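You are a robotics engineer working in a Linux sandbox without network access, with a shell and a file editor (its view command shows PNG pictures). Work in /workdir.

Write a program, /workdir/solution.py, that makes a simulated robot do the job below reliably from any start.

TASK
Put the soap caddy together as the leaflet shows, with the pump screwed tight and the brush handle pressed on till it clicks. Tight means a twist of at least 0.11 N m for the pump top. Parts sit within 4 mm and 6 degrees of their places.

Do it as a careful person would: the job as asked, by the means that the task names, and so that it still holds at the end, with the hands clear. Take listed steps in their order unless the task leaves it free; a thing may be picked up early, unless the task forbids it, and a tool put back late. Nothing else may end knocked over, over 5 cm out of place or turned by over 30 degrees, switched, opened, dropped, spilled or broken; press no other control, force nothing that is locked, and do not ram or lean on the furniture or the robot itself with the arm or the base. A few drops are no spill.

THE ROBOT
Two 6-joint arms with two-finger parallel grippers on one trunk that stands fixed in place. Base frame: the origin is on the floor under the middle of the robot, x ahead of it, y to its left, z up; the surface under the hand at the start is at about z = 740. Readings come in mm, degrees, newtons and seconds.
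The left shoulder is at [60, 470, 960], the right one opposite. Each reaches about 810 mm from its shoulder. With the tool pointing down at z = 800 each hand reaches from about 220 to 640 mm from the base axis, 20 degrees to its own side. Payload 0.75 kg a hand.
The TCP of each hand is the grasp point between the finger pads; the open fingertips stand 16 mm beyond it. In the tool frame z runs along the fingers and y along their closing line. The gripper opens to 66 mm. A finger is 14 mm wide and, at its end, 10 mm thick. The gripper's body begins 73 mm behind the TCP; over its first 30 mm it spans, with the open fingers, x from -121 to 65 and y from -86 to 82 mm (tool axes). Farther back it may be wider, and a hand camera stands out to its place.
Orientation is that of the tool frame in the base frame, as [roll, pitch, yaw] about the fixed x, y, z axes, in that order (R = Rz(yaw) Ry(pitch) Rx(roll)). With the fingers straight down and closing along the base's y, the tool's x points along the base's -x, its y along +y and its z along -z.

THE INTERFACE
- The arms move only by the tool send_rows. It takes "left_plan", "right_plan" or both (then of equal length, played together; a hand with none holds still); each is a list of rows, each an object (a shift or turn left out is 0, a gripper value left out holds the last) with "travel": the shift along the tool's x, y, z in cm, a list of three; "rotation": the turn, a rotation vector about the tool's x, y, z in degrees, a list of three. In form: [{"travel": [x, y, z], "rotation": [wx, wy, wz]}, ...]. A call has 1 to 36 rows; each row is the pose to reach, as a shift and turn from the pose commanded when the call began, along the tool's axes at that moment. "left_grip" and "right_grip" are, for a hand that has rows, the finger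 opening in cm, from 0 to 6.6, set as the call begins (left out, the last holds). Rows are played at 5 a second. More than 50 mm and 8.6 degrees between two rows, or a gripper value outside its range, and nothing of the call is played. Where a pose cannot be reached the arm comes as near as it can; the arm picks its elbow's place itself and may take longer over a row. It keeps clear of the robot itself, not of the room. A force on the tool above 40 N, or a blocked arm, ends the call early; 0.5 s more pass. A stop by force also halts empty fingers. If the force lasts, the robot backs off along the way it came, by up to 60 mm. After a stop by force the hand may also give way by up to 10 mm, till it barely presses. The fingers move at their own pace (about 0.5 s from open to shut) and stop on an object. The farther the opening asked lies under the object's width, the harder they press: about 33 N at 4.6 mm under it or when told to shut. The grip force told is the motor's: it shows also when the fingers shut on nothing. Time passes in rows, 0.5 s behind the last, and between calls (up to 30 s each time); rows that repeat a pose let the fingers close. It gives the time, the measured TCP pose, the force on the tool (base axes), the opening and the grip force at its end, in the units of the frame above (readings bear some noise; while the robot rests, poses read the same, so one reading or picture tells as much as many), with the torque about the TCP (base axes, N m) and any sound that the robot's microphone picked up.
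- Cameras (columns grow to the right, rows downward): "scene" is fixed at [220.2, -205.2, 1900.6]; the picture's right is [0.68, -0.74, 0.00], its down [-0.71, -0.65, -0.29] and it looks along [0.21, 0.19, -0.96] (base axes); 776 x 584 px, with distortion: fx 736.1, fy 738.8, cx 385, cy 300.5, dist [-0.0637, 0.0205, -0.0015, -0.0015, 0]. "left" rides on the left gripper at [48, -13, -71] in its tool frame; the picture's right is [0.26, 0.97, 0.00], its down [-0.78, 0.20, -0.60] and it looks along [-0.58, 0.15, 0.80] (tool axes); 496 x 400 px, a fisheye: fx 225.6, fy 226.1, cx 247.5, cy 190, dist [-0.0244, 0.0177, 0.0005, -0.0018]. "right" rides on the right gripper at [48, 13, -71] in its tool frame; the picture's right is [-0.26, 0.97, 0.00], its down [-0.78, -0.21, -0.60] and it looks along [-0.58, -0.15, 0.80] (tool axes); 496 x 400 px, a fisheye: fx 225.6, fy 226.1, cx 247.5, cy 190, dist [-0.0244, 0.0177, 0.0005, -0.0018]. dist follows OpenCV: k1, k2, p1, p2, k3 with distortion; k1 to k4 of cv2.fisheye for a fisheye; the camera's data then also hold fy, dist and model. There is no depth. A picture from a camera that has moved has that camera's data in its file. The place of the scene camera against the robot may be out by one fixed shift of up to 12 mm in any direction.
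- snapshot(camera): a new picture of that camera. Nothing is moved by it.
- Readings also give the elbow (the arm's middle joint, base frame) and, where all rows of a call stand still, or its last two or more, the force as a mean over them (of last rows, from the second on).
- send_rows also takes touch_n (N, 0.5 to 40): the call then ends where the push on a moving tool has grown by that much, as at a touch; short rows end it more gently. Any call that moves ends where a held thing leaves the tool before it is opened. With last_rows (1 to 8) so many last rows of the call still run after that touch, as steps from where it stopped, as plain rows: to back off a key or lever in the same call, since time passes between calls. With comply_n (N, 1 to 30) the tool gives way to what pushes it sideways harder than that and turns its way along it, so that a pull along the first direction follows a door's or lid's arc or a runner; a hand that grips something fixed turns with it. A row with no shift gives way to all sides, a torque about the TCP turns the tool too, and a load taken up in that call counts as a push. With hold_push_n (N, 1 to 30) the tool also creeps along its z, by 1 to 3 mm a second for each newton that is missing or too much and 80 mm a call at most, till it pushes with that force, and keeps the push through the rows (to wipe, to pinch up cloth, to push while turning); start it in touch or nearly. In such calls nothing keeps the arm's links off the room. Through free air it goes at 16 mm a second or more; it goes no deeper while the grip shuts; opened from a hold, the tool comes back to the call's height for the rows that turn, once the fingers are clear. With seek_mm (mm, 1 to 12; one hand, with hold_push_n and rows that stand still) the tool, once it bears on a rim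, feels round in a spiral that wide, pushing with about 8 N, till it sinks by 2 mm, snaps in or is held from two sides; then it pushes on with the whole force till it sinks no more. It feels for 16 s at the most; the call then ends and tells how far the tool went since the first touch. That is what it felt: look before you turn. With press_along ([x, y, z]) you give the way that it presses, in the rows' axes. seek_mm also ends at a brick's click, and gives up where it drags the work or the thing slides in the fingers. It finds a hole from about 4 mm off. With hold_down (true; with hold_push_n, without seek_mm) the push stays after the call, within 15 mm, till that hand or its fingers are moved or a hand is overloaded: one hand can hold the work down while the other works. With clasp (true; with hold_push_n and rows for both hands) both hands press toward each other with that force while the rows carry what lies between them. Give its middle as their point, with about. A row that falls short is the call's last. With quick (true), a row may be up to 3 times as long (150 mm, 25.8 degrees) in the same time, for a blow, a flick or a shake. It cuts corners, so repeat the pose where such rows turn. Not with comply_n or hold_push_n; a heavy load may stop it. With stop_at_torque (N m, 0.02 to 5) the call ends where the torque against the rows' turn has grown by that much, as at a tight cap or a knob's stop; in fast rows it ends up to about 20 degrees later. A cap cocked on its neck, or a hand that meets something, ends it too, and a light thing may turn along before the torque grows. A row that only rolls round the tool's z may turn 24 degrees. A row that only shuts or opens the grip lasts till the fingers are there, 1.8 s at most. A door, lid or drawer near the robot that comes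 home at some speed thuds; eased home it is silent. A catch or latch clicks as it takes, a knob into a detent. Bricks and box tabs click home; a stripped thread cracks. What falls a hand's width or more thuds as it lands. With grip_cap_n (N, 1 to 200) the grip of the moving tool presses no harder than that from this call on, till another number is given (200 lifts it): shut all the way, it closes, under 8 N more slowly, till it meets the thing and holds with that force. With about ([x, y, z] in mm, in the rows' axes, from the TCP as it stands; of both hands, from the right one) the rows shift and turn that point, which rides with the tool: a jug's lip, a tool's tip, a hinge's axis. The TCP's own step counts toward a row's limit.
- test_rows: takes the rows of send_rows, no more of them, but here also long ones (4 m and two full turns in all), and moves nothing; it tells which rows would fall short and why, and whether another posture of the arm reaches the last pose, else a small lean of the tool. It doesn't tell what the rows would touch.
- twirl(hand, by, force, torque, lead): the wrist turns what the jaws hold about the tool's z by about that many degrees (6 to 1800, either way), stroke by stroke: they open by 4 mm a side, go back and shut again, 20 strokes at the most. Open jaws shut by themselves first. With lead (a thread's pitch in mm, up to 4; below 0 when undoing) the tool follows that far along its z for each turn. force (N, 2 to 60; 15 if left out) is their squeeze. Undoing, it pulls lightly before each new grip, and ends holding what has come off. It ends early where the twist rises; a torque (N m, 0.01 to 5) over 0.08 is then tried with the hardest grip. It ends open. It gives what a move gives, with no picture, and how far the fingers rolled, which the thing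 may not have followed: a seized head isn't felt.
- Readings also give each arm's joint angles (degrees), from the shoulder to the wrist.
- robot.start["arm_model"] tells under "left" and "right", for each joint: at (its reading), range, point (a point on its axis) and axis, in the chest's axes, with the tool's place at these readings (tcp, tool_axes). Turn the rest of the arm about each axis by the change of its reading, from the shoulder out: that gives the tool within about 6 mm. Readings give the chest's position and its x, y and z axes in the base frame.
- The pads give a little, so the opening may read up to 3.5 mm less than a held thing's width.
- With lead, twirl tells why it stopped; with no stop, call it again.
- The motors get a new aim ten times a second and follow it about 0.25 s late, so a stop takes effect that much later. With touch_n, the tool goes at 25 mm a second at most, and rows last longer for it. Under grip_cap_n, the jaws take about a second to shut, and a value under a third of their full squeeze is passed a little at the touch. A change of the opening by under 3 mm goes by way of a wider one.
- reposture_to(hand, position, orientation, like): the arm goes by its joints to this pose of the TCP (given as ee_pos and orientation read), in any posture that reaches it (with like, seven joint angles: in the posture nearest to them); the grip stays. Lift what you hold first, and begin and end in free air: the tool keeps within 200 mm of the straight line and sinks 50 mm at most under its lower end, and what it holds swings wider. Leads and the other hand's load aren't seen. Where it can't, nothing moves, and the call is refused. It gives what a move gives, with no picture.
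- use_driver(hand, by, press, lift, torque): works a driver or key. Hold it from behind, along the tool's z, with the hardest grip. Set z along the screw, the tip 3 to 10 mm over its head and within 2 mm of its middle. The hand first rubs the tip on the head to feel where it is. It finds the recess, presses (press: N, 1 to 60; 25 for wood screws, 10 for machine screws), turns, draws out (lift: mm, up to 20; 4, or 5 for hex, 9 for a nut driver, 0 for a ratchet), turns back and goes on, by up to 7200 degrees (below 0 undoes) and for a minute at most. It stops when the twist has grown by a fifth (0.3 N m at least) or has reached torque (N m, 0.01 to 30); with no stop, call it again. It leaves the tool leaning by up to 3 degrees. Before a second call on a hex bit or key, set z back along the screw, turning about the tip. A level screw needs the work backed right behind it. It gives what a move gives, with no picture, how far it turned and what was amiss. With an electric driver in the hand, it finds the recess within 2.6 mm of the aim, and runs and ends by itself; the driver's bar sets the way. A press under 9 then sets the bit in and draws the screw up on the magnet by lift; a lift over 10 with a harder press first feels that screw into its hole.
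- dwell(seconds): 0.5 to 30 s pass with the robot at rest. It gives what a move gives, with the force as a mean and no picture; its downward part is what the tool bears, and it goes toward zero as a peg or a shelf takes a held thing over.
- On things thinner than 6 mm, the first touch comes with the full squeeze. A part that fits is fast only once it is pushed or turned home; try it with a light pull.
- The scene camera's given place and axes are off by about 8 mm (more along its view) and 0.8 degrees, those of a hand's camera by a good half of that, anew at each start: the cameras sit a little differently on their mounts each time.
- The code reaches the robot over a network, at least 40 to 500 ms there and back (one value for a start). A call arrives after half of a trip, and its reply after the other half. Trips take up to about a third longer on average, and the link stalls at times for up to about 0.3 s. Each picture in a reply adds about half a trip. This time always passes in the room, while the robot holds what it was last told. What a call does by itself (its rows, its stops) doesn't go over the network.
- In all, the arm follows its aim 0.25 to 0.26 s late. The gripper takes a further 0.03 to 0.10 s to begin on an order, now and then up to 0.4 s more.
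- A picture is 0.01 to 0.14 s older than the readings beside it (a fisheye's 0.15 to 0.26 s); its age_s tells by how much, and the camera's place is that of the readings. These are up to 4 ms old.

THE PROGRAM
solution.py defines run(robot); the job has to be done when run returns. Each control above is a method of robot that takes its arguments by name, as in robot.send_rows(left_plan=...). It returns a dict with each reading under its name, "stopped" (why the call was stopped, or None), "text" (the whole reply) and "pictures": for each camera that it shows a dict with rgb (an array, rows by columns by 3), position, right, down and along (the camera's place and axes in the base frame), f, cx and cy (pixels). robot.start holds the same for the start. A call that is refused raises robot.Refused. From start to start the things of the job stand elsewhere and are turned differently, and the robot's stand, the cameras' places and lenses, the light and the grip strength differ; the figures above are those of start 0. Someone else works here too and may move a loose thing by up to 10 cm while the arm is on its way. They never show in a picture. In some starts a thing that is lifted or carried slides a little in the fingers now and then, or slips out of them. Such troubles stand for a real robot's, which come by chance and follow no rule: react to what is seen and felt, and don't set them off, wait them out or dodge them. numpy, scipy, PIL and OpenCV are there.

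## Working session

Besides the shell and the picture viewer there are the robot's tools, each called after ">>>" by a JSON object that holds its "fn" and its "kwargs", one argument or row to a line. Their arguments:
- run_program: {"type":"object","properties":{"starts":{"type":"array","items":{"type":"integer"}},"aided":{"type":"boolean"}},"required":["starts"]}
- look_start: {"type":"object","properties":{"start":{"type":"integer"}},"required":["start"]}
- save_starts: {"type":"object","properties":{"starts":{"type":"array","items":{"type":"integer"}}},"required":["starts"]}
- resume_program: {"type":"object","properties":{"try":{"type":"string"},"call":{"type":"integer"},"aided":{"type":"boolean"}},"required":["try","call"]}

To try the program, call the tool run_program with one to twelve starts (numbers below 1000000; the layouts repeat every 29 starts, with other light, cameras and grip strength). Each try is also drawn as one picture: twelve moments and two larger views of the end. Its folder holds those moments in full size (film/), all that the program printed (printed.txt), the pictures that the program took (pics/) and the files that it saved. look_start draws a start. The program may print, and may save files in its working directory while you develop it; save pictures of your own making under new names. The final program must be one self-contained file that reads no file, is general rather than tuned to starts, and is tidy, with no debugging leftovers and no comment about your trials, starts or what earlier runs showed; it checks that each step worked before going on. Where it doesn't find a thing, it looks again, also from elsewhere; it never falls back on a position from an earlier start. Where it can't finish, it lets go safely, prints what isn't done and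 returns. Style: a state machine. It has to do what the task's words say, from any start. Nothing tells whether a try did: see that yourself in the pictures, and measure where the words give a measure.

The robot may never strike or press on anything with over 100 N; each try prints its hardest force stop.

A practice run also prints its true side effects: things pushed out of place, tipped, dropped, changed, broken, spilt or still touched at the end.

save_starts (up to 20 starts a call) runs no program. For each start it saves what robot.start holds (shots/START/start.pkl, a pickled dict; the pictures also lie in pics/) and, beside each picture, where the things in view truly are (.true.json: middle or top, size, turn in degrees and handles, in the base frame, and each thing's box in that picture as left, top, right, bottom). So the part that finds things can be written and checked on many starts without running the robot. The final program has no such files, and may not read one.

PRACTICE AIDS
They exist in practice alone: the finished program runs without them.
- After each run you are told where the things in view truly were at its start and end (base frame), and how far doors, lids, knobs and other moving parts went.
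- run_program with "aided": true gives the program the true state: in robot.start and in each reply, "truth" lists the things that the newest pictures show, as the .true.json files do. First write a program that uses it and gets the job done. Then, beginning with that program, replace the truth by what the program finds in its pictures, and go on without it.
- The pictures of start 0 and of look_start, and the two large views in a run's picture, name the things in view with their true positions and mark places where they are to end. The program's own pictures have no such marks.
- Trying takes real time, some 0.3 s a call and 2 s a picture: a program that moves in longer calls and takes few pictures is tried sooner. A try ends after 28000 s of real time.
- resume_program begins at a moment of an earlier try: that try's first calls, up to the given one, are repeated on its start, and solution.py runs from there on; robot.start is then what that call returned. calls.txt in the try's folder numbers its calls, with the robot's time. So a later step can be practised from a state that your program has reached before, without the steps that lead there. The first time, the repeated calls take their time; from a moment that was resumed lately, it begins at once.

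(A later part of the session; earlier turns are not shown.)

View /workdir/v/a.png

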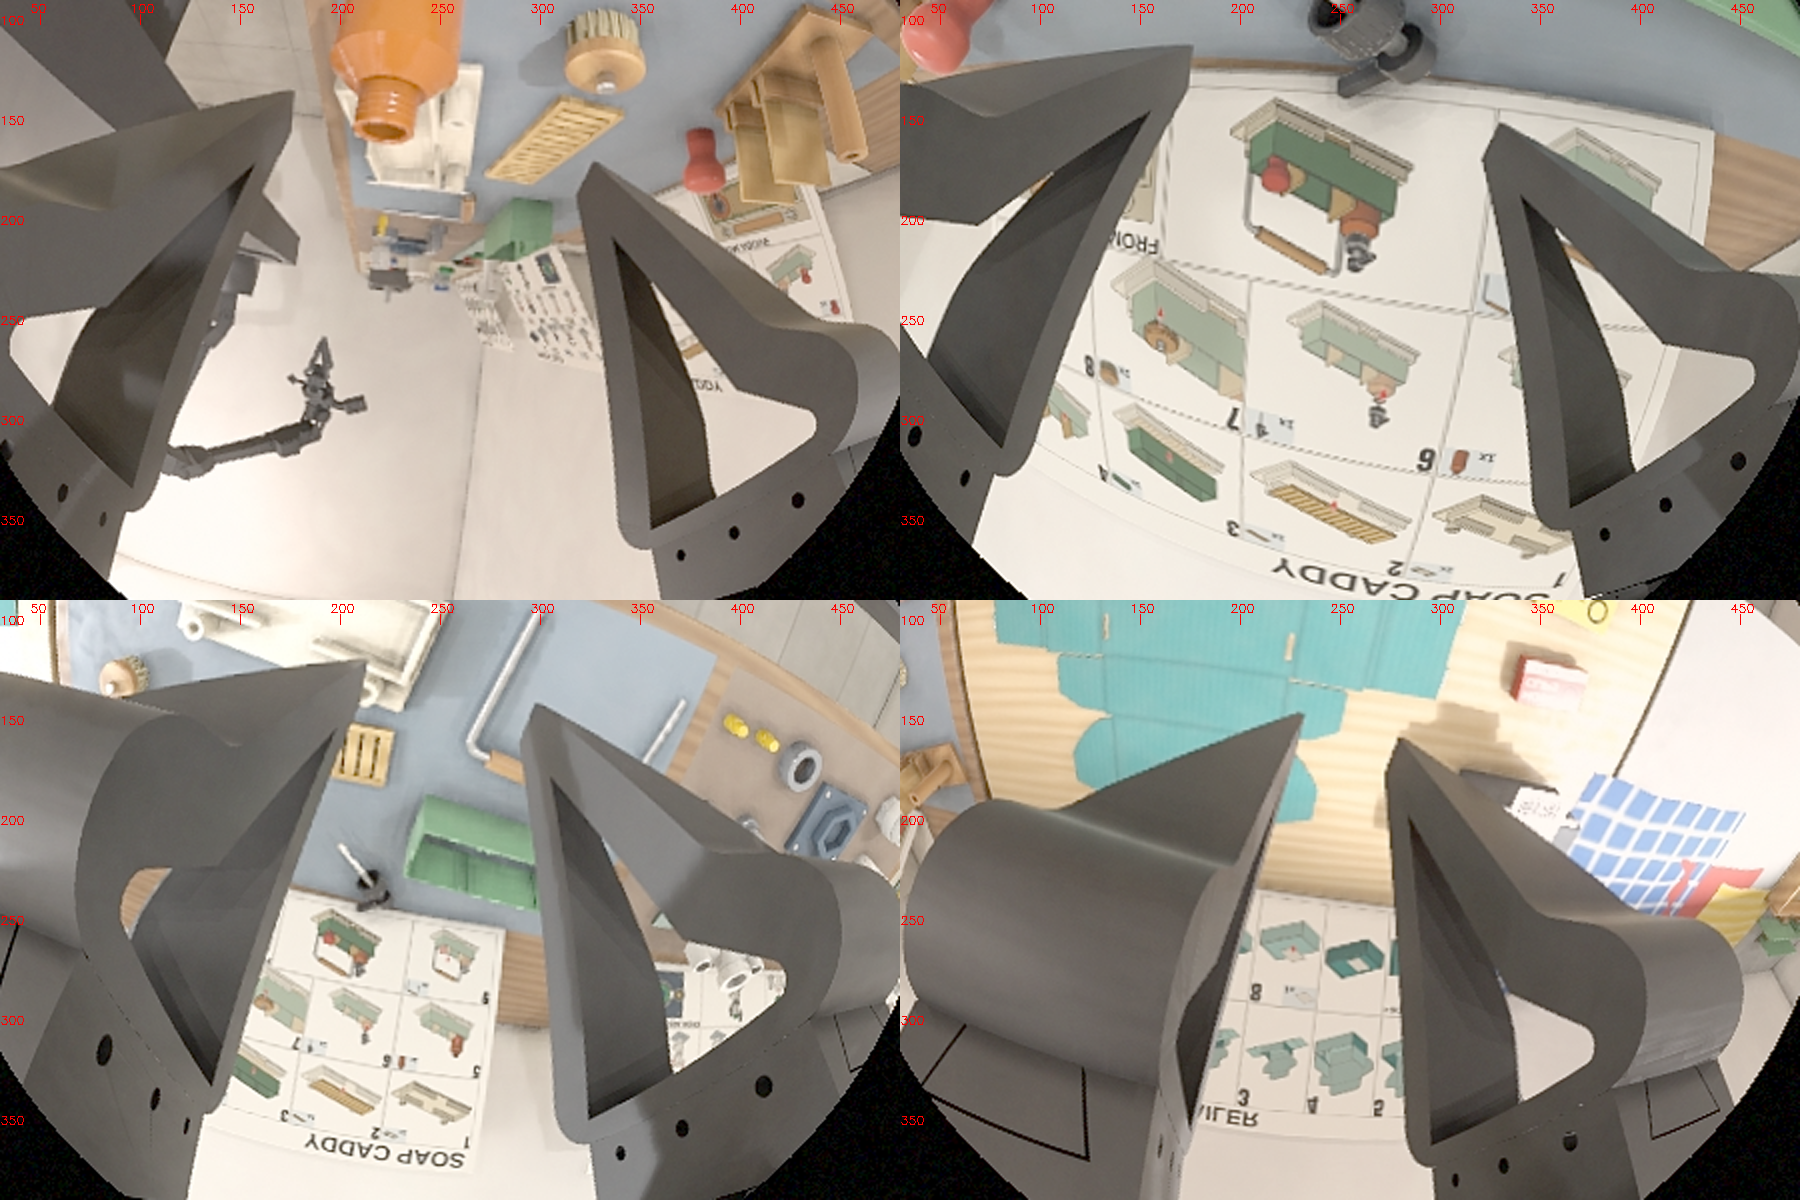

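```bash
cd /workdir && ls && wc -l src/*.py && cat src/a_geo.py
```

```text
__pycache__
ba.py
ba0.pkl
ba1.pkl
ba2.pkl
ba2.py
ba3.pkl
ba3.py
ba4.pkl
bav.py
cpix.pkl
cstat.pkl
cstat.py
devlib.py
dump.py
dv.py
exp1.py
exp2.py
exp3.py
exp4.py
explib.py
fing.pkl
fing.py
geo.py
kin.py
mdl.py
mk.sh
mont.py
parts0.py
pics
runs
shots
show.py
solution.py
src
start0
t.py
t1.py
t2.py
t3.py
t4.py
t5.py
t6.py
t7.py
t8.py
t9.py
v
  161 src/a_geo.py
  218 src/b_shape.py
   24 src/c_hand.py
  183 src/d_view.py
  271 src/e_world.py
   67 src/f_arm.py
  924 total
"""Assembles the soap caddy with two arms.

One estimate (World) holds the pose of every part and the errors of the arms and cameras; each picture
refines it by fitting the parts' edges. The job itself is the state machine in Job.
Lengths are in mm, angles in degrees, poses are 4 x 4 matrices.
"""
import itertools

import cv2
import numpy as np
from scipy.ndimage import gaussian_filter1d
from scipy.spatial import ConvexHull
from scipy.spatial.transform import Rotation

TABLE = 740.0
HANDS = ("left", "right")
I3, I4 = np.eye(3), np.eye(4)
UP = np.array([0.0, 0.0, 1.0])
DOWN = np.diag([-1.0, 1.0, -1.0])


# ---------------------------------------------------------------- geometry

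def rot(axis, angle):
    c, s = np.cos(np.radians(angle)), np.sin(np.radians(angle))
    i, j = (axis + 1) % 3, (axis + 2) % 3
    R = np.eye(3)
    R[i, i], R[i, j], R[j, i], R[j, j] = c, -s, s, c
    return R


def rot_x(angle):
    return rot(0, angle)


def rot_y(angle):
    return rot(1, angle)


def rot_z(angle):
    return rot(2, angle)


def from_vector(w):
    return cv2.Rodrigues(np.radians(np.asarray(w, float)))[0]


def to_vector(R):
    return Rotation.from_matrix(R).as_rotvec(degrees=True)


def pose(p=(0, 0, 0), R=I3):
    M = np.eye(4)
    M[:3, :3], M[:3, 3] = R, p
    return M


def inv(M):
    return pose(-M[:3, :3].T @ M[:3, 3], M[:3, :3].T)


def apply(M, P):
    return np.asarray(P, float) @ M[:3, :3].T + M[:3, 3]


def nudge(d):
    """The pose of a shift and a rotation vector (six numbers)."""
    return pose(d[:3], from_vector(d[3:]))


def between(A, B):
    """The six numbers that lead from pose A to pose B, in A's axes."""
    D = inv(A) @ B
    return np.r_[D[:3, 3], to_vector(D[:3, :3])]


def shifted(M, v):
    return pose(M[:3, 3] + v, M[:3, :3])


def norm(v):
    return np.linalg.norm(v, axis=-1)


def unit(v):
    return v / (norm(v)[..., None] + 1e-12)


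def angle_of(a, b):
    return np.degrees(np.arccos(np.clip(unit(a) @ unit(b), -1, 1)))


def heading(v):
    return np.degrees(np.arctan2(v[1], v[0]))


def wrapped(angle, period=360):
    return (angle + period / 2) % period - period / 2


def aligning(a, b):
    """The shortest rotation that takes direction a to direction b."""
    return from_vector(unit(np.cross(a, b)) * angle_of(a, b))


def project(cam, P):
    """Pixels of points given in the camera's frame."""
    x, y, z, k = P[..., 0], P[..., 1], P[..., 2], cam["dist"]
    if cam["model"] == "fisheye":
        r = np.hypot(x, y) + 1e-9
        t = np.arctan2(r, z)
        s = t * (1 + t**2 * (k[0] + t**2 * (k[1] + t**2 * (k[2] + t**2 * k[3])))) / r
        u, v = x * s, y * s
    else:
        x, y = x / z, y / z
        r2 = x * x + y * y
        s = 1 + r2 * (k[0] + r2 * (k[1] + r2 * k[4]))
        u = x * s + 2 * k[2] * x * y + k[3] * (r2 + 2 * x * x)
        v = y * s + k[2] * (r2 + 2 * y * y) + 2 * k[3] * x * y
    return np.stack([cam["f"] * u + cam["cx"], cam["fy"] * v + cam["cy"]], -1)


# ---------------------------------------------------------------- the arms' kinematics

SHOULDER = {"left": np.array([60.0, 470.0, 960.0]), "right": np.array([60.0, -470.0, 960.0])}
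JOINT_SIGN = {"left": np.array([-1.0, 1, 1, -1, 1, -1]), "right": np.ones(6)}
UPPER, UPPER_BEND, FOREARM, HAND = 305.85, 11.227, 300.0, 199.7
JOINT_MIN = np.array([-170.0, -100, 25, -168, -100, -166])
JOINT_MAX = np.array([170.0, 68, 168, 168, 122, 166])


def arm_links(hand, q):
    """The elbow, the wrist and the tool's pose at joint angles q."""
    base = rot_z(q[0])
    fore = base @ rot_y(q[1] + q[2])
    R = fore @ rot_z(q[3]) @ rot_y(q[4]) @ rot_z(q[5])
    elbow = SHOULDER[hand] + UPPER * (base @ rot_y(q[1] + UPPER_BEND))[:, 2]
    wrist = elbow + FOREARM * fore[:, 2]
    return elbow, wrist, pose(wrist + HAND * R[:, 2], R)


def forward(hand, q):
    return arm_links(hand, q)[2]


def inverse(hand, M, near=None):
    """Joint angles for a tool pose, with the wrist in the posture nearest to near; None if too far."""
    w = M[:3, 3] - HAND * M[:3, 2] - SHOULDER[hand]
    d = norm(w)
    if not 40 < d < UPPER + FOREARM - 0.01:
        return None
    bend = np.degrees(np.arccos((d * d - UPPER**2 - FOREARM**2) / (2 * UPPER * FOREARM)))
    lift = np.degrees(np.arccos((UPPER**2 + d * d - FOREARM**2) / (2 * UPPER * d)))
    q = [heading(w), np.degrees(np.arccos(w[2] / d)) - lift - UPPER_BEND, bend + UPPER_BEND]
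    W = (rot_z(q[0]) @ rot_y(q[1] + q[2])).T @ M[:3, :3]
    wrist = np.array([heading(W[:, 2]), np.degrees(np.arccos(np.clip(W[2, 2], -1, 1))), heading(W[2] * [-1, 1, 0])])
    if near is not None:
        options = [near[3:] + wrapped(v - near[3:]) for v in (wrist, wrist * [1, -1, 1] + [180, 0, 180])]
        wrist = min(options, key=lambda v: norm(v - near[3:]))
    return np.r_[q, wrist]
```

```bash
cd /workdir && cat src/b_shape.py src/c_hand.py
```

```text
from a_geo import *
# ---------------------------------------------------------------- shapes

GROUND, CREAM, BAMBOO, GREEN, BROWN, ORANGE, RED, WOOD, BRISTLE, STEEL, BLACK, WHITE, ROBOT = range(13)


class Shape:
    """A thing as convex solids, with the edges that a camera can find on it."""

    def __init__(self):
        self.solids, self.edges, self.outlines = [], [], []

    def solid(self, material, corners):
        corners = np.array(corners, float)
        planes = ConvexHull(corners).equations
        planes = planes[np.unique(np.round(planes, 3), axis=0, return_index=True)[1]]
        middle = (corners.min(0) + corners.max(0)) / 2
        self.solids.append((material, corners, planes, middle, norm(corners - middle).max()))

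    def line(self, a, b, step=5.0):
        a, b = np.array(a, float), np.array(b, float)
        n = max(1, round(norm(b - a) / step))
        self.edges += [np.r_[a + (i + 0.5) / n * (b - a), (b - a) / n, 0] for i in range(n)]

    def box(self, material, a, b, step=5.0):
        corners = np.array(list(itertools.product(*zip(a, b))), float)
        self.solid(material, corners)
        for i, bit in itertools.product(range(8), (1, 2, 4)):
            if step and not i & bit:
                self.line(corners[i], corners[i | bit], step)

    def circle(self, r, z, M=I4, smooth=False):
        """A round edge; a smooth one shows only where it is part of the outline."""
        n = int(12 + 0.8 * r)
        for a in np.arange(n) * 2 * np.pi / n:
            along = np.array([-np.sin(a), np.cos(a), 0]) * 2 * np.pi * r / n
            self.edges.append(np.r_[apply(M, [r * np.cos(a), r * np.sin(a), z]), M[:3, :3] @ along, smooth])

    def turned(self, material, profile, M=I4, step=4.0):
        """A convex body of revolution about M's z through the profile's (radius, height) pairs."""
        a = np.arange(20) * np.pi / 10
        self.solid(material, apply(M, np.vstack([np.c_[r * np.cos(a), r * np.sin(a), z + 0 * a] for r, z in profile])))
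        for (r0, z0), (r1, z1) in zip(profile, profile[1:]):
            length = np.hypot(r1 - r0, z1 - z0)
            n = max(1, round(length / step)) if step else 0
            for f in (np.arange(n) + 0.5) / max(n, 1):
                self.outlines.append(np.r_[M[:3].T.ravel(), r0 + f * (r1 - r0), z0 + f * (z1 - z0), (r1 - r0) / (z1 - z0), length / n])

    def done(self):
        self.edges, self.outlines = np.reshape(self.edges, (-1, 7)), np.reshape(self.outlines, (-1, 16))
        self.corners = np.vstack([s[1] for s in self.solids])
        self.middle = (self.corners.min(0) + self.corners.max(0)) / 2
        self.radius = norm(self.corners - self.middle).max()
        return self

    def samples(self, eye):
        """Points on the edges and on the round outlines seen from eye, the stretch each stands for, and which are smooth."""
        points, stretches = [self.edges[:, :3]], [self.edges[:, 3:6]]
        axes, origin = self.outlines[:, :9].reshape(-1, 3, 3), self.outlines[:, 9:12]
        r, z, slope, length = self.outlines[:, 12:].T
        c = np.einsum("nij,nj->ni", axes, eye - origin)
        cos = (r - slope * (z - c[:, 2])) / (np.hypot(c[:, 0], c[:, 1]) + 1e-9)
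        there = np.abs(cos) < 0.97
        for side in (-1, 1):
            a = np.arctan2(c[:, 1], c[:, 0]) + side * np.arccos(np.clip(cos, -1, 1))
            point = np.c_[r * np.cos(a), r * np.sin(a), z]
            along = unit(np.c_[slope * np.cos(a), slope * np.sin(a), 1 + 0 * a]) * length[:, None]
            points.append((np.einsum("nij,ni->nj", axes, point) + origin)[there])
            stretches.append(np.einsum("nij,ni->nj", axes, along)[there])
        points = np.vstack(points)
        return points, np.vstack(stretches), np.r_[self.edges[:, 6], np.zeros(len(points) - len(self.edges))] > 0

    def cast(self, eye, rays):
        """How far unit rays from eye go till they meet the shape, and the material there."""
        far, what = np.full(len(rays), np.inf), np.zeros(len(rays), int)
        for material, _, planes, middle, radius in self.solids:
            v = middle - eye
            k = np.flatnonzero(v @ v - np.maximum(rays @ v, 0) ** 2 < radius**2)
            rate = rays[k] @ planes[:, :3].T
            t = -(planes[:, :3] @ eye + planes[:, 3]) / np.where(rate == 0, 1e-12, rate)
            enter, leave = np.where(rate < 0, t, 0).max(1), np.where(rate >= 0, t, np.inf).min(1)
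            hit = (enter < leave) & (enter < far[k])
            far[k[hit]], what[k[hit]] = enter[hit], material
        return far, what

    def gap(self, points):
        """A lower bound of the points' distance from the shape, below zero inside."""
        return np.min([(points @ s[2][:, :3].T + s[2][:, 3]).max(1) for s in self.solids], axis=0)


SIDES = (-1, 1)
CELL_Y, DISH_FLOOR, SOCKET_X, SOCKET_Y, SOCKET_TOP = -13.9, 8.0, 80.2, 37.2, 36.0
SLOT_X, CELL_X, RAIL_BAR = 41.1, 70.6, 135.2


def dish_shape():
    s = Shape()
    s.box(CREAM, (-113, -52, 0), (113, 52, DISH_FLOOR))
    for u in SIDES:
        s.box(CREAM, (u * 101.2, CELL_Y - 35.5, 8), (u * 108.1, CELL_Y + 35.5, 26.9), 0)
        for x, y in ((101.2, 30.2), (108.1, 35.5)):
            s.line((u * x, CELL_Y - y, 26.9), (u * x, CELL_Y + y, 26.9))
            for v in SIDES:
                s.line((u * 23.3, CELL_Y + v * y, 26.9), (u * x, CELL_Y + v * y, 26.9))
                s.line((u * 23.3, CELL_Y + v * y, 8), (u * 23.3, CELL_Y + v * y, 26.9))
        for v in SIDES:
            s.box(CREAM, (u * 23.3, CELL_Y + v * 30.2, 8), (u * 108.1, CELL_Y + v * 35.5, 26.9), 0)
        socket = pose((u * SOCKET_X, SOCKET_Y, 0))
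        s.turned(CREAM, [(10.4, 8), (10.4, SOCKET_TOP)], socket)
        s.circle(10.4, SOCKET_TOP, socket)
        s.circle(6.2, SOCKET_TOP, socket)
    return s.done()


def grid_shape():
    s = Shape()
    s.box(BAMBOO, (-100, -28.9, 0), (100, 28.9, 8))
    return s.done()


def frame_shape():
    s = Shape()
    for u in SIDES:
        s.box(GREEN, (-100, u * 26.3, 0), (100, u * 28.9, 60), 0)
        s.box(GREEN, (u * 97.5, -28.9, 0), (u * 100, 28.9, 60), 0)
        for z, (x, y) in itertools.product((0, 60), ((100, 28.9), (97.5, 26.3))):
            s.line((-x, u * y, z), (x, u * y, z))
            s.line((u * x, -y, z), (u * x, y, z))
        for v in SIDES:
            s.line((u * 100, v * 28.9, 0), (u * 100, v * 28.9, 60))
            for w in SIDES:
                s.box(GREEN, (u * SLOT_X + w * 3.3, v * 22.8, 0), (u * SLOT_X + w * 5.7, v * 26.3, 59.2), 0)
                s.line((u * SLOT_X + w * 3.3, v * 22.8, 59.2), (u * SLOT_X + w * 3.3, v * 26.3, 59.2))
    return s.done()


def partition_shape():
    s = Shape()
    s.box(BAMBOO, (-2.5, -25.5, 0), (2.5, 25.5, 74), 4)
    return s.done()


STAND_SLOTS = (pose((-50.1, 0, 8)), pose((-5.0, 0, 8)))


def stand_shape():
    s = Shape()
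    s.box(BROWN, (-70, -30, 0), (70, 30, 7.7))
    post = pose((46.3, 0, 0))
    s.turned(BROWN, [(10.5, 7.7), (10.5, 82)], post)
    s.circle(10.5, 82, post)
    s.circle(4.6, 82, post)
    for slot, u in itertools.product(STAND_SLOTS, SIDES):
        s.box(BROWN, (slot[0, 3] + u * 3.3, -28, 7.7), (slot[0, 3] + u * 9.8, 28, 26), 0)
        s.line((slot[0, 3] + u * 9.8, -28, 26), (slot[0, 3] + u * 9.8, 28, 26))
    return s.done()


def bottle_shape():
    s = Shape()
    s.turned(ORANGE, [(24.3, 0), (24.3, 83), (12.6, 93.6)])
    s.turned(ORANGE, [(10.8, 93.6), (10.8, 110)])
    for r, z in ((24.3, 0), (10.8, 110), (8.3, 110)):
        s.circle(r, z)
    s.circle(24.3, 83, smooth=True)
    return s.done()


def head_shape():
    s = Shape()
    s.turned(BRISTLE, [(20.5, 0), (20.5, 21)], step=0)
    s.turned(WOOD, [(23.85, 21), (23.85, 30.1)])
    s.turned(STEEL, [(4.6, 30.1), (4.6, 42)])
    for r, z in ((23.85, 21), (23.85, 30.1), (4.6, 42)):
        s.circle(r, z)
    return s.done()


def handle_shape():
    s = Shape()
    s.turned(RED, [(13.5, 0), (13.5, 8), (12.9, 16), (12.1, 23)])
    s.turned(RED, [(12.1, 23), (15.3, 30), (19.4, 36), (19.8, 42), (19.8, 48), (15.8, 53), (9.2, 55)], step=2)
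    s.circle(13.5, 0)
    for r, z in ((19.4, 36), (19.8, 48), (15.8, 53), (9.2, 55)):
        s.circle(r, z, smooth=True)
    return s.done()


def rail_shape():
    s = Shape()
    bar = pose((0, 0, RAIL_BAR), rot_y(90))
    s.turned(WOOD, [(9, -56), (9, 56)], bar)
    for u in SIDES:
        leg = pose((u * SOCKET_X, 0, 0))
        s.turned(STEEL, [(3.8, 0), (3.8, RAIL_BAR - 12)], leg)
        s.turned(STEEL, [(3.8, u * 56), (3.8, u * 68)], bar)
        s.turned(STEEL, [(4, -9), (4, 9)], pose((u * 75.5, 0, RAIL_BAR - 4.7), rot_y(-45 * u)), 0)
        s.circle(3.8, 0, leg)
        s.circle(9, u * 56, bar)
    return s.done()


def pump_shape():
    s = Shape()
    s.turned(WHITE, [(2.5, 0), (2.5, 57.4)])
    s.turned(BLACK, [(14.75, 57.4), (14.75, 75)])
    s.turned(STEEL, [(4.6, 75), (4.6, 89.9)])
    s.turned(BLACK, [(10.6, 89.9), (10.6, 100.3)])
    s.box(BLACK, (-3.7, -35.3, 94), (3.7, -10, 100.3), 4)
    for r, z in ((2.5, 0), (14.75, 57.4), (14.75, 75), (10.6, 89.9), (10.6, 100.3)):
        s.circle(r, z)
    return s.done()


SHAPES = {"dish": dish_shape(), "grid": grid_shape(), "frame": frame_shape(), "stand": stand_shape(),
          "partition 1": partition_shape(), "partition 2": partition_shape(), "bottle": bottle_shape(),
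          "head": head_shape(), "handle": handle_shape(), "rail": rail_shape(), "pump": pump_shape()}

from b_shape import *
FINGER = np.array([(9.2, -0.7, 15), (2, -1.5, 14), (9.2, 2, 15), (2, 2, 14), (-17, 4, -55), (19, 5, -36), (19, 18, -33),
                   (26, 7, -52), (26, 23, -53), (-17, 23, -55), (26, 7, -73), (26, 23, -73), (-17, 23, -73), (-17, 4, -73)])


def hand_shape(opening):
    """The gripper in its tool frame."""
    s = Shape()
    for u in SIDES:
        s.solid(ROBOT, (FINGER + [0, opening / 2, 0]) * [1, u, 1])
    s.box(ROBOT, (-40, -60, -105), (35, 60, -74), 0)
    s.box(ROBOT, (-121, -25, -140), (-40, 25, -74), 0)
    s.box(ROBOT, (-30, -30, -HAND), (30, 30, -105), 0)
    return s.done()


def link_shape():
    s = Shape()
    s.turned(ROBOT, [(38, -20), (38, 320)], step=0)
    return s.done()


LINK = link_shape()
```

```bash
cd /workdir && cat src/d_view.py
```

```text
from c_hand import *
# ---------------------------------------------------------------- pictures

# hue, its spread, then the ranges of saturation and of brightness against the mat's
COLOURS = {BAMBOO: (38, 9, 0.25, 1.1, 0.3, 9), GREEN: (125, 30, 0.17, 1.1, 0.12, 9), BROWN: (28, 8, 0.42, 1.1, 0.25, 1.7),
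           ORANGE: (20, 7, 0.48, 1.1, 0.3, 9), RED: (4, 8, 0.35, 1.1, 0.3, 9), WOOD: (31, 8, 0.3, 0.8, 0.5, 9),
           BRISTLE: (42, 14, 0.2, 0.8, 0.3, 9)}
MAT = np.array([112.0, 121.0, 127.0])


def ramp(v, edge, width):
    return np.clip(0.5 + (v - edge) / width, 0, 1)


def likeness(raw, gain):
    """How well each pixel suits each material, from 0 to 1; gain balances the picture on the mat's colour."""
    rgb = raw * gain.astype(np.float32)
    glare, blank = ramp(raw.max(2), 240, 24), ramp(raw.min(2), 232, 24)
    hue, saturation, value = cv2.split(cv2.cvtColor(rgb, cv2.COLOR_RGB2HSV))
    value = value / MAT.max()
    warmth = np.log((rgb[..., 0] + 8) / (rgb[..., 2] + 8))
    like = {m: ramp(-np.abs(wrapped(hue - h)), -1.4 * dh - 10 * glare, dh) * ramp(saturation, s0 * (1 - 0.4 * glare), 0.12) * ramp(-saturation, -s1, 0.12)
            * ramp(value, v0, 0.15) * ramp(-value, -v1, 0.4) for m, (h, dh, s0, s1, v0, v1) in COLOURS.items()}
    pale = ramp(-saturation, -0.3, 0.12)
    like[CREAM] = pale * np.maximum(ramp(warmth, 0.04, 0.1) * ramp(value, 0.8, 0.4), blank)
    like[WHITE] = pale * np.maximum(ramp(warmth, 0.0, 0.1) * ramp(value, 1.1, 0.3), blank)
    like[STEEL] = pale * np.maximum(ramp(warmth, -0.03, 0.08) * ramp(value, 0.5, 0.3), np.maximum(ramp(value, 1.45, 0.3), blank))
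    like[BLACK] = like[ROBOT] = ramp(-value, -0.62, 0.25) * ramp(-saturation * value, -0.14, 0.08)
    like[GROUND] = 0 * value
    return np.stack([like[m] for m in range(len(like))], -1).astype(np.float32)


def sampled(image, uv):
    uv = uv.astype(np.float32)
    return cv2.remap(image, uv[..., 0], uv[..., 1], cv2.INTER_LINEAR, borderMode=cv2.BORDER_REPLICATE)


def in_sight(cam, P, margin=4):
    """Pixels of points in the camera's frame, and which of them the picture covers."""
    uv = project(cam, P)
    height, width = cam["rgb"].shape[:2]
    seen = (P[..., 2] > 0.3 * norm(P)) & (uv > margin).all(-1) & (uv < [width - 1 - margin, height - 1 - margin]).all(-1)
    if cam["model"] == "fisheye":
        seen &= norm(uv - [cam["cx"], cam["cy"]]) < width / 2 - 2 - margin
    return uv, seen


def cast_all(things, eye, rays):
    """How far rays from eye go among things (pairs of shape and pose), and the material that they meet."""
    far, what = np.full(len(rays), np.inf), np.zeros(len(rays), int)
    for shape, M in things:
        v = apply(M, shape.middle) - eye
        k = np.flatnonzero((v @ v - np.maximum(rays @ v, 0) ** 2 < shape.radius**2))
        if len(k):
            f, w = shape.cast(apply(inv(M), eye), rays[k] @ M[:3, :3])
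            nearer = f < far[k]
            far[k[nearer]], what[k[nearer]] = f[nearer], w[nearer]
    return far, what


class Edges:
    """The visible edge points of a shape in a picture, each with the picture's edges nearby that might be it."""

    def __init__(self, view, shape, M, things, reach):
        """M is the shape's pose and things are all that can hide it, in the camera's frame."""
        points, stretches, smooth = shape.samples(inv(M)[:3, 3])
        lever, P, along = points - shape.middle, apply(M, points), stretches @ M[:3, :3].T
        uv, seen = in_sight(view.cam, P)
        seen[seen] = cast_all(things, np.zeros(3), unit(P[seen]))[0] > norm(P[seen]) - 1.5
        lever, P, along, uv, smooth = lever[seen], P[seen], along[seen], uv[seen], smooth[seen]
        rate = np.stack([project(view.cam, P + 0.01 * e) - uv for e in I3], -1) / 0.01
        tangent = np.einsum("nij,nj->ni", rate, along)
        normal = unit(tangent)[:, ::-1] * [-1, 1]
        across = np.einsum("ni,nij->nj", normal, rate)
        pixel = across / norm(across)[:, None] ** 2
        sides = [cast_all(things, np.zeros(3), unit(P + u * 1.5 * pixel)) for u in SIDES]
        keep = (norm(tangent) > 0.5) & ~(smooth & (sides[0][1] == sides[1][1]))
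        for far, what in sides:
            keep &= (far > norm(P) - 12) | ((what != ROBOT) & (far > norm(P) - 40))
        push = (across @ M[:3, :3])[keep]
        self.rates = np.c_[push, np.radians(np.cross(lever[keep], push))]
        self.uv, self.normal = uv[keep], normal[keep]
        self.length = np.minimum(norm(tangent[keep]), 12.0)
        self.noise = np.hypot(0.3, 0.12 * norm(push))
        self.telling = self.length * np.where(sides[0][1] == sides[1][1], 0.3, 1.0)[keep]
        self.count = len(self.uv)
        if self.count:
            self._find(view, [what[keep] for _, what in sides], reach)

    def _find(self, view, materials, reach):
        d = np.arange(-2 * int(reach) - 6, 2 * int(reach) + 7) / 2
        line = self.uv[:, None] + d[None, :, None] * self.normal[:, None]
        side = (self.normal[:, ::-1] * [-1, 1])[:, None]
        strip = sum(sampled(view.rgb, line + o * side) for o in (-1, 0, 1)) / 3
        step = norm(strip[:, 2:] - strip[:, :-2]) / (strip[:, 1:-1].max(2) + 50)
        before, here, after = step[:, 2:-4], step[:, 3:-3], step[:, 4:-2]
        offset = d[4:-4] + 0.25 * (before - after) / np.minimum(before - 2 * here + after, -1e-6)
        score = ((here > before) & (here >= after)) * here**2 / (here**2 + 0.055**2)
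        col, row = np.moveaxis(np.clip(np.rint(line).astype(int), 0, np.array(view.rgb.shape[1::-1]) - 1), -1, 0)
        a, b = (m[:, None] for m in materials)
        low, high = (row[:, :-8], col[:, :-8]), (row[:, 8:], col[:, 8:])
        suits_a = np.where(a == GROUND, 1 - 0.6 * view.like[(*low, b)], view.like[(*low, a)])
        suits_b = np.where(b == GROUND, 1 - 0.6 * view.like[(*high, a)], view.like[(*high, b)])
        score = score * np.where(a == b, 0.1 + 0.7 * np.maximum(suits_a, suits_b), (0.2 + 0.8 * suits_a) * (0.2 + 0.8 * suits_b))
        best = np.argsort(-score, axis=1)[:, :5]
        self.score = np.take_along_axis(score, best, 1)
        self.offset = np.where(self.score > 0, np.take_along_axis(offset, best, 1), 99)

    def support(self, moves, blur):
        """For each move of the shape (six numbers), how well each candidate edge is met."""
        miss = self.offset - (moves @ self.rates.T)[..., None]
        return self.score * np.exp(-0.5 * (miss / np.hypot(blur, self.noise)[:, None]) ** 2)

    def worth(self, moves, blur):
        return np.log(1 + self.support(moves, blur).max(-1) / 0.15) @ self.length / 12

    def settle(self, moves, mean, spread, blurs, trust):
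        """Slides each move onto the edges under a prior; gives the moves and the information in the edges."""
        prior = np.linalg.inv(spread)
        for blur in blurs:
            met = self.support(moves, blur)
            sharp = met**2
            aim = (sharp * self.offset).sum(-1) / (sharp.sum(-1) + 1e-12)
            weight = met.max(-1) / (met.max(-1) + 0.15) * self.length * trust / (self.noise**2 + 0.25 * blur**2)
            information = np.einsum("kn,ni,nj->kij", weight, self.rates, self.rates)
            moves = np.linalg.solve(information + prior, ((weight * aim) @ self.rates + prior @ mean)[..., None])[..., 0]
        return moves, information


class View:
    """One picture with its colours balanced on the mat."""

    def __init__(self, camera, cam, eye, gain):
        self.camera, self.cam = camera, cam
        ground = np.stack(np.meshgrid(np.arange(270.0, 620, 6), np.arange(-290.0, 300, 6), [TABLE]), -1).reshape(-1, 3)
        uv, seen = in_sight(cam, apply(inv(eye), ground))
        rgb = cam["rgb"][uv[seen, 1].astype(int), uv[seen, 0].astype(int)] + 1.0
        tint = rgb / rgb.mean(1, keepdims=True) * gain / gain.mean() - MAT / MAT.mean()
        mat = (norm(tint) < 0.1) & (rgb.mean(1) > 55) & (rgb.mean(1) < 200)
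        if mat.sum() > 200:
            cool = tint[:, 0] - tint[:, 2]
            mat &= cool < np.percentile(cool[mat], 25) + 0.06
            gain = MAT / np.median(rgb[mat], axis=0)
        self.gain = gain
        self.rgb = cam["rgb"].astype(np.float32)
        self.like = likeness(cv2.GaussianBlur(self.rgb, (0, 0), 0.6), gain)

    def search(self, eye, group, blockers, poses, radius, cell=2.0):
        """Slides each of the poses over the table within radius, matching the colours of the group's silhouette.

        The group is a list of shapes with their poses against its first. Gives (score, pose) for each pose.
        """
        main = group[0][0]
        centre = apply(poses[0], main.middle)
        half = int((main.radius * 1.25 + 22) / cell)
        span = np.arange(-half - int(radius / cell), half + int(radius / cell) + 1) * cell
        plane = centre + np.stack(np.meshgrid(span, span, [0.0]), -1)[:, :, 0]
        uv, seen = in_sight(self.cam, apply(inv(eye), plane), 1)
        rays = plane[::3, ::3] - eye[:3, 3]
        far, other = (a.reshape(rays.shape[:2]) for a in cast_all(blockers, eye[:3, 3], unit(rays).reshape(-1, 3)))
        free, other = (a.repeat(3, 0).repeat(3, 1)[:len(span), :len(span)] for a in (far > norm(rays), other))
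        like = np.dstack([sampled(self.like[..., m], uv) for m in range(ROBOT + 1)])
        taken = np.take_along_axis(like, other[..., None], 2)[..., 0] * (other != ROBOT)
        materials = {s[0] for shape, _ in group for s in shape.solids}
        evidence = {m: (2 * like[..., m] * (1 - taken) - 1) * (seen & free) for m in materials}
        found = []
        for M in poses:
            labels = np.zeros((2 * half + 1, 2 * half + 1), np.uint8)
            solids = [(s[0], apply(M @ place, s[1]) - eye[:3, 3]) for shape, place in group for s in shape.solids]
            for material, v in sorted(solids, key=lambda s: -norm(s[1].mean(0))):
                flat = eye[:2, 3] + v[:, :2] * (centre[2] - eye[2, 3]) / np.minimum(v[:, 2:], -20) - centre[:2]
                cv2.fillConvexPoly(labels, cv2.convexHull(np.rint((flat / cell + half) * 16).astype(np.int32)), material, shift=4)
            score, total = 0, 1e-6
            for m in materials:
                inside = (labels == m).astype(np.float32)
                band = cv2.dilate(inside, np.ones((9, 9))) * (labels == 0)
                weight = np.sqrt(inside.sum())
                template = weight * (inside / (inside.sum() + 1) - band / (band.sum() + 1))
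                score, total = score + cv2.matchTemplate(evidence[m], template, cv2.TM_CCORR), total + 2 * weight
            _, best, _, at = cv2.minMaxLoc(score / total)
            found.append((best, shifted(M, [*((np.array(at) - len(score) // 2) * cell), 0])))
        return sorted(found, key=lambda f: -f[0])
```

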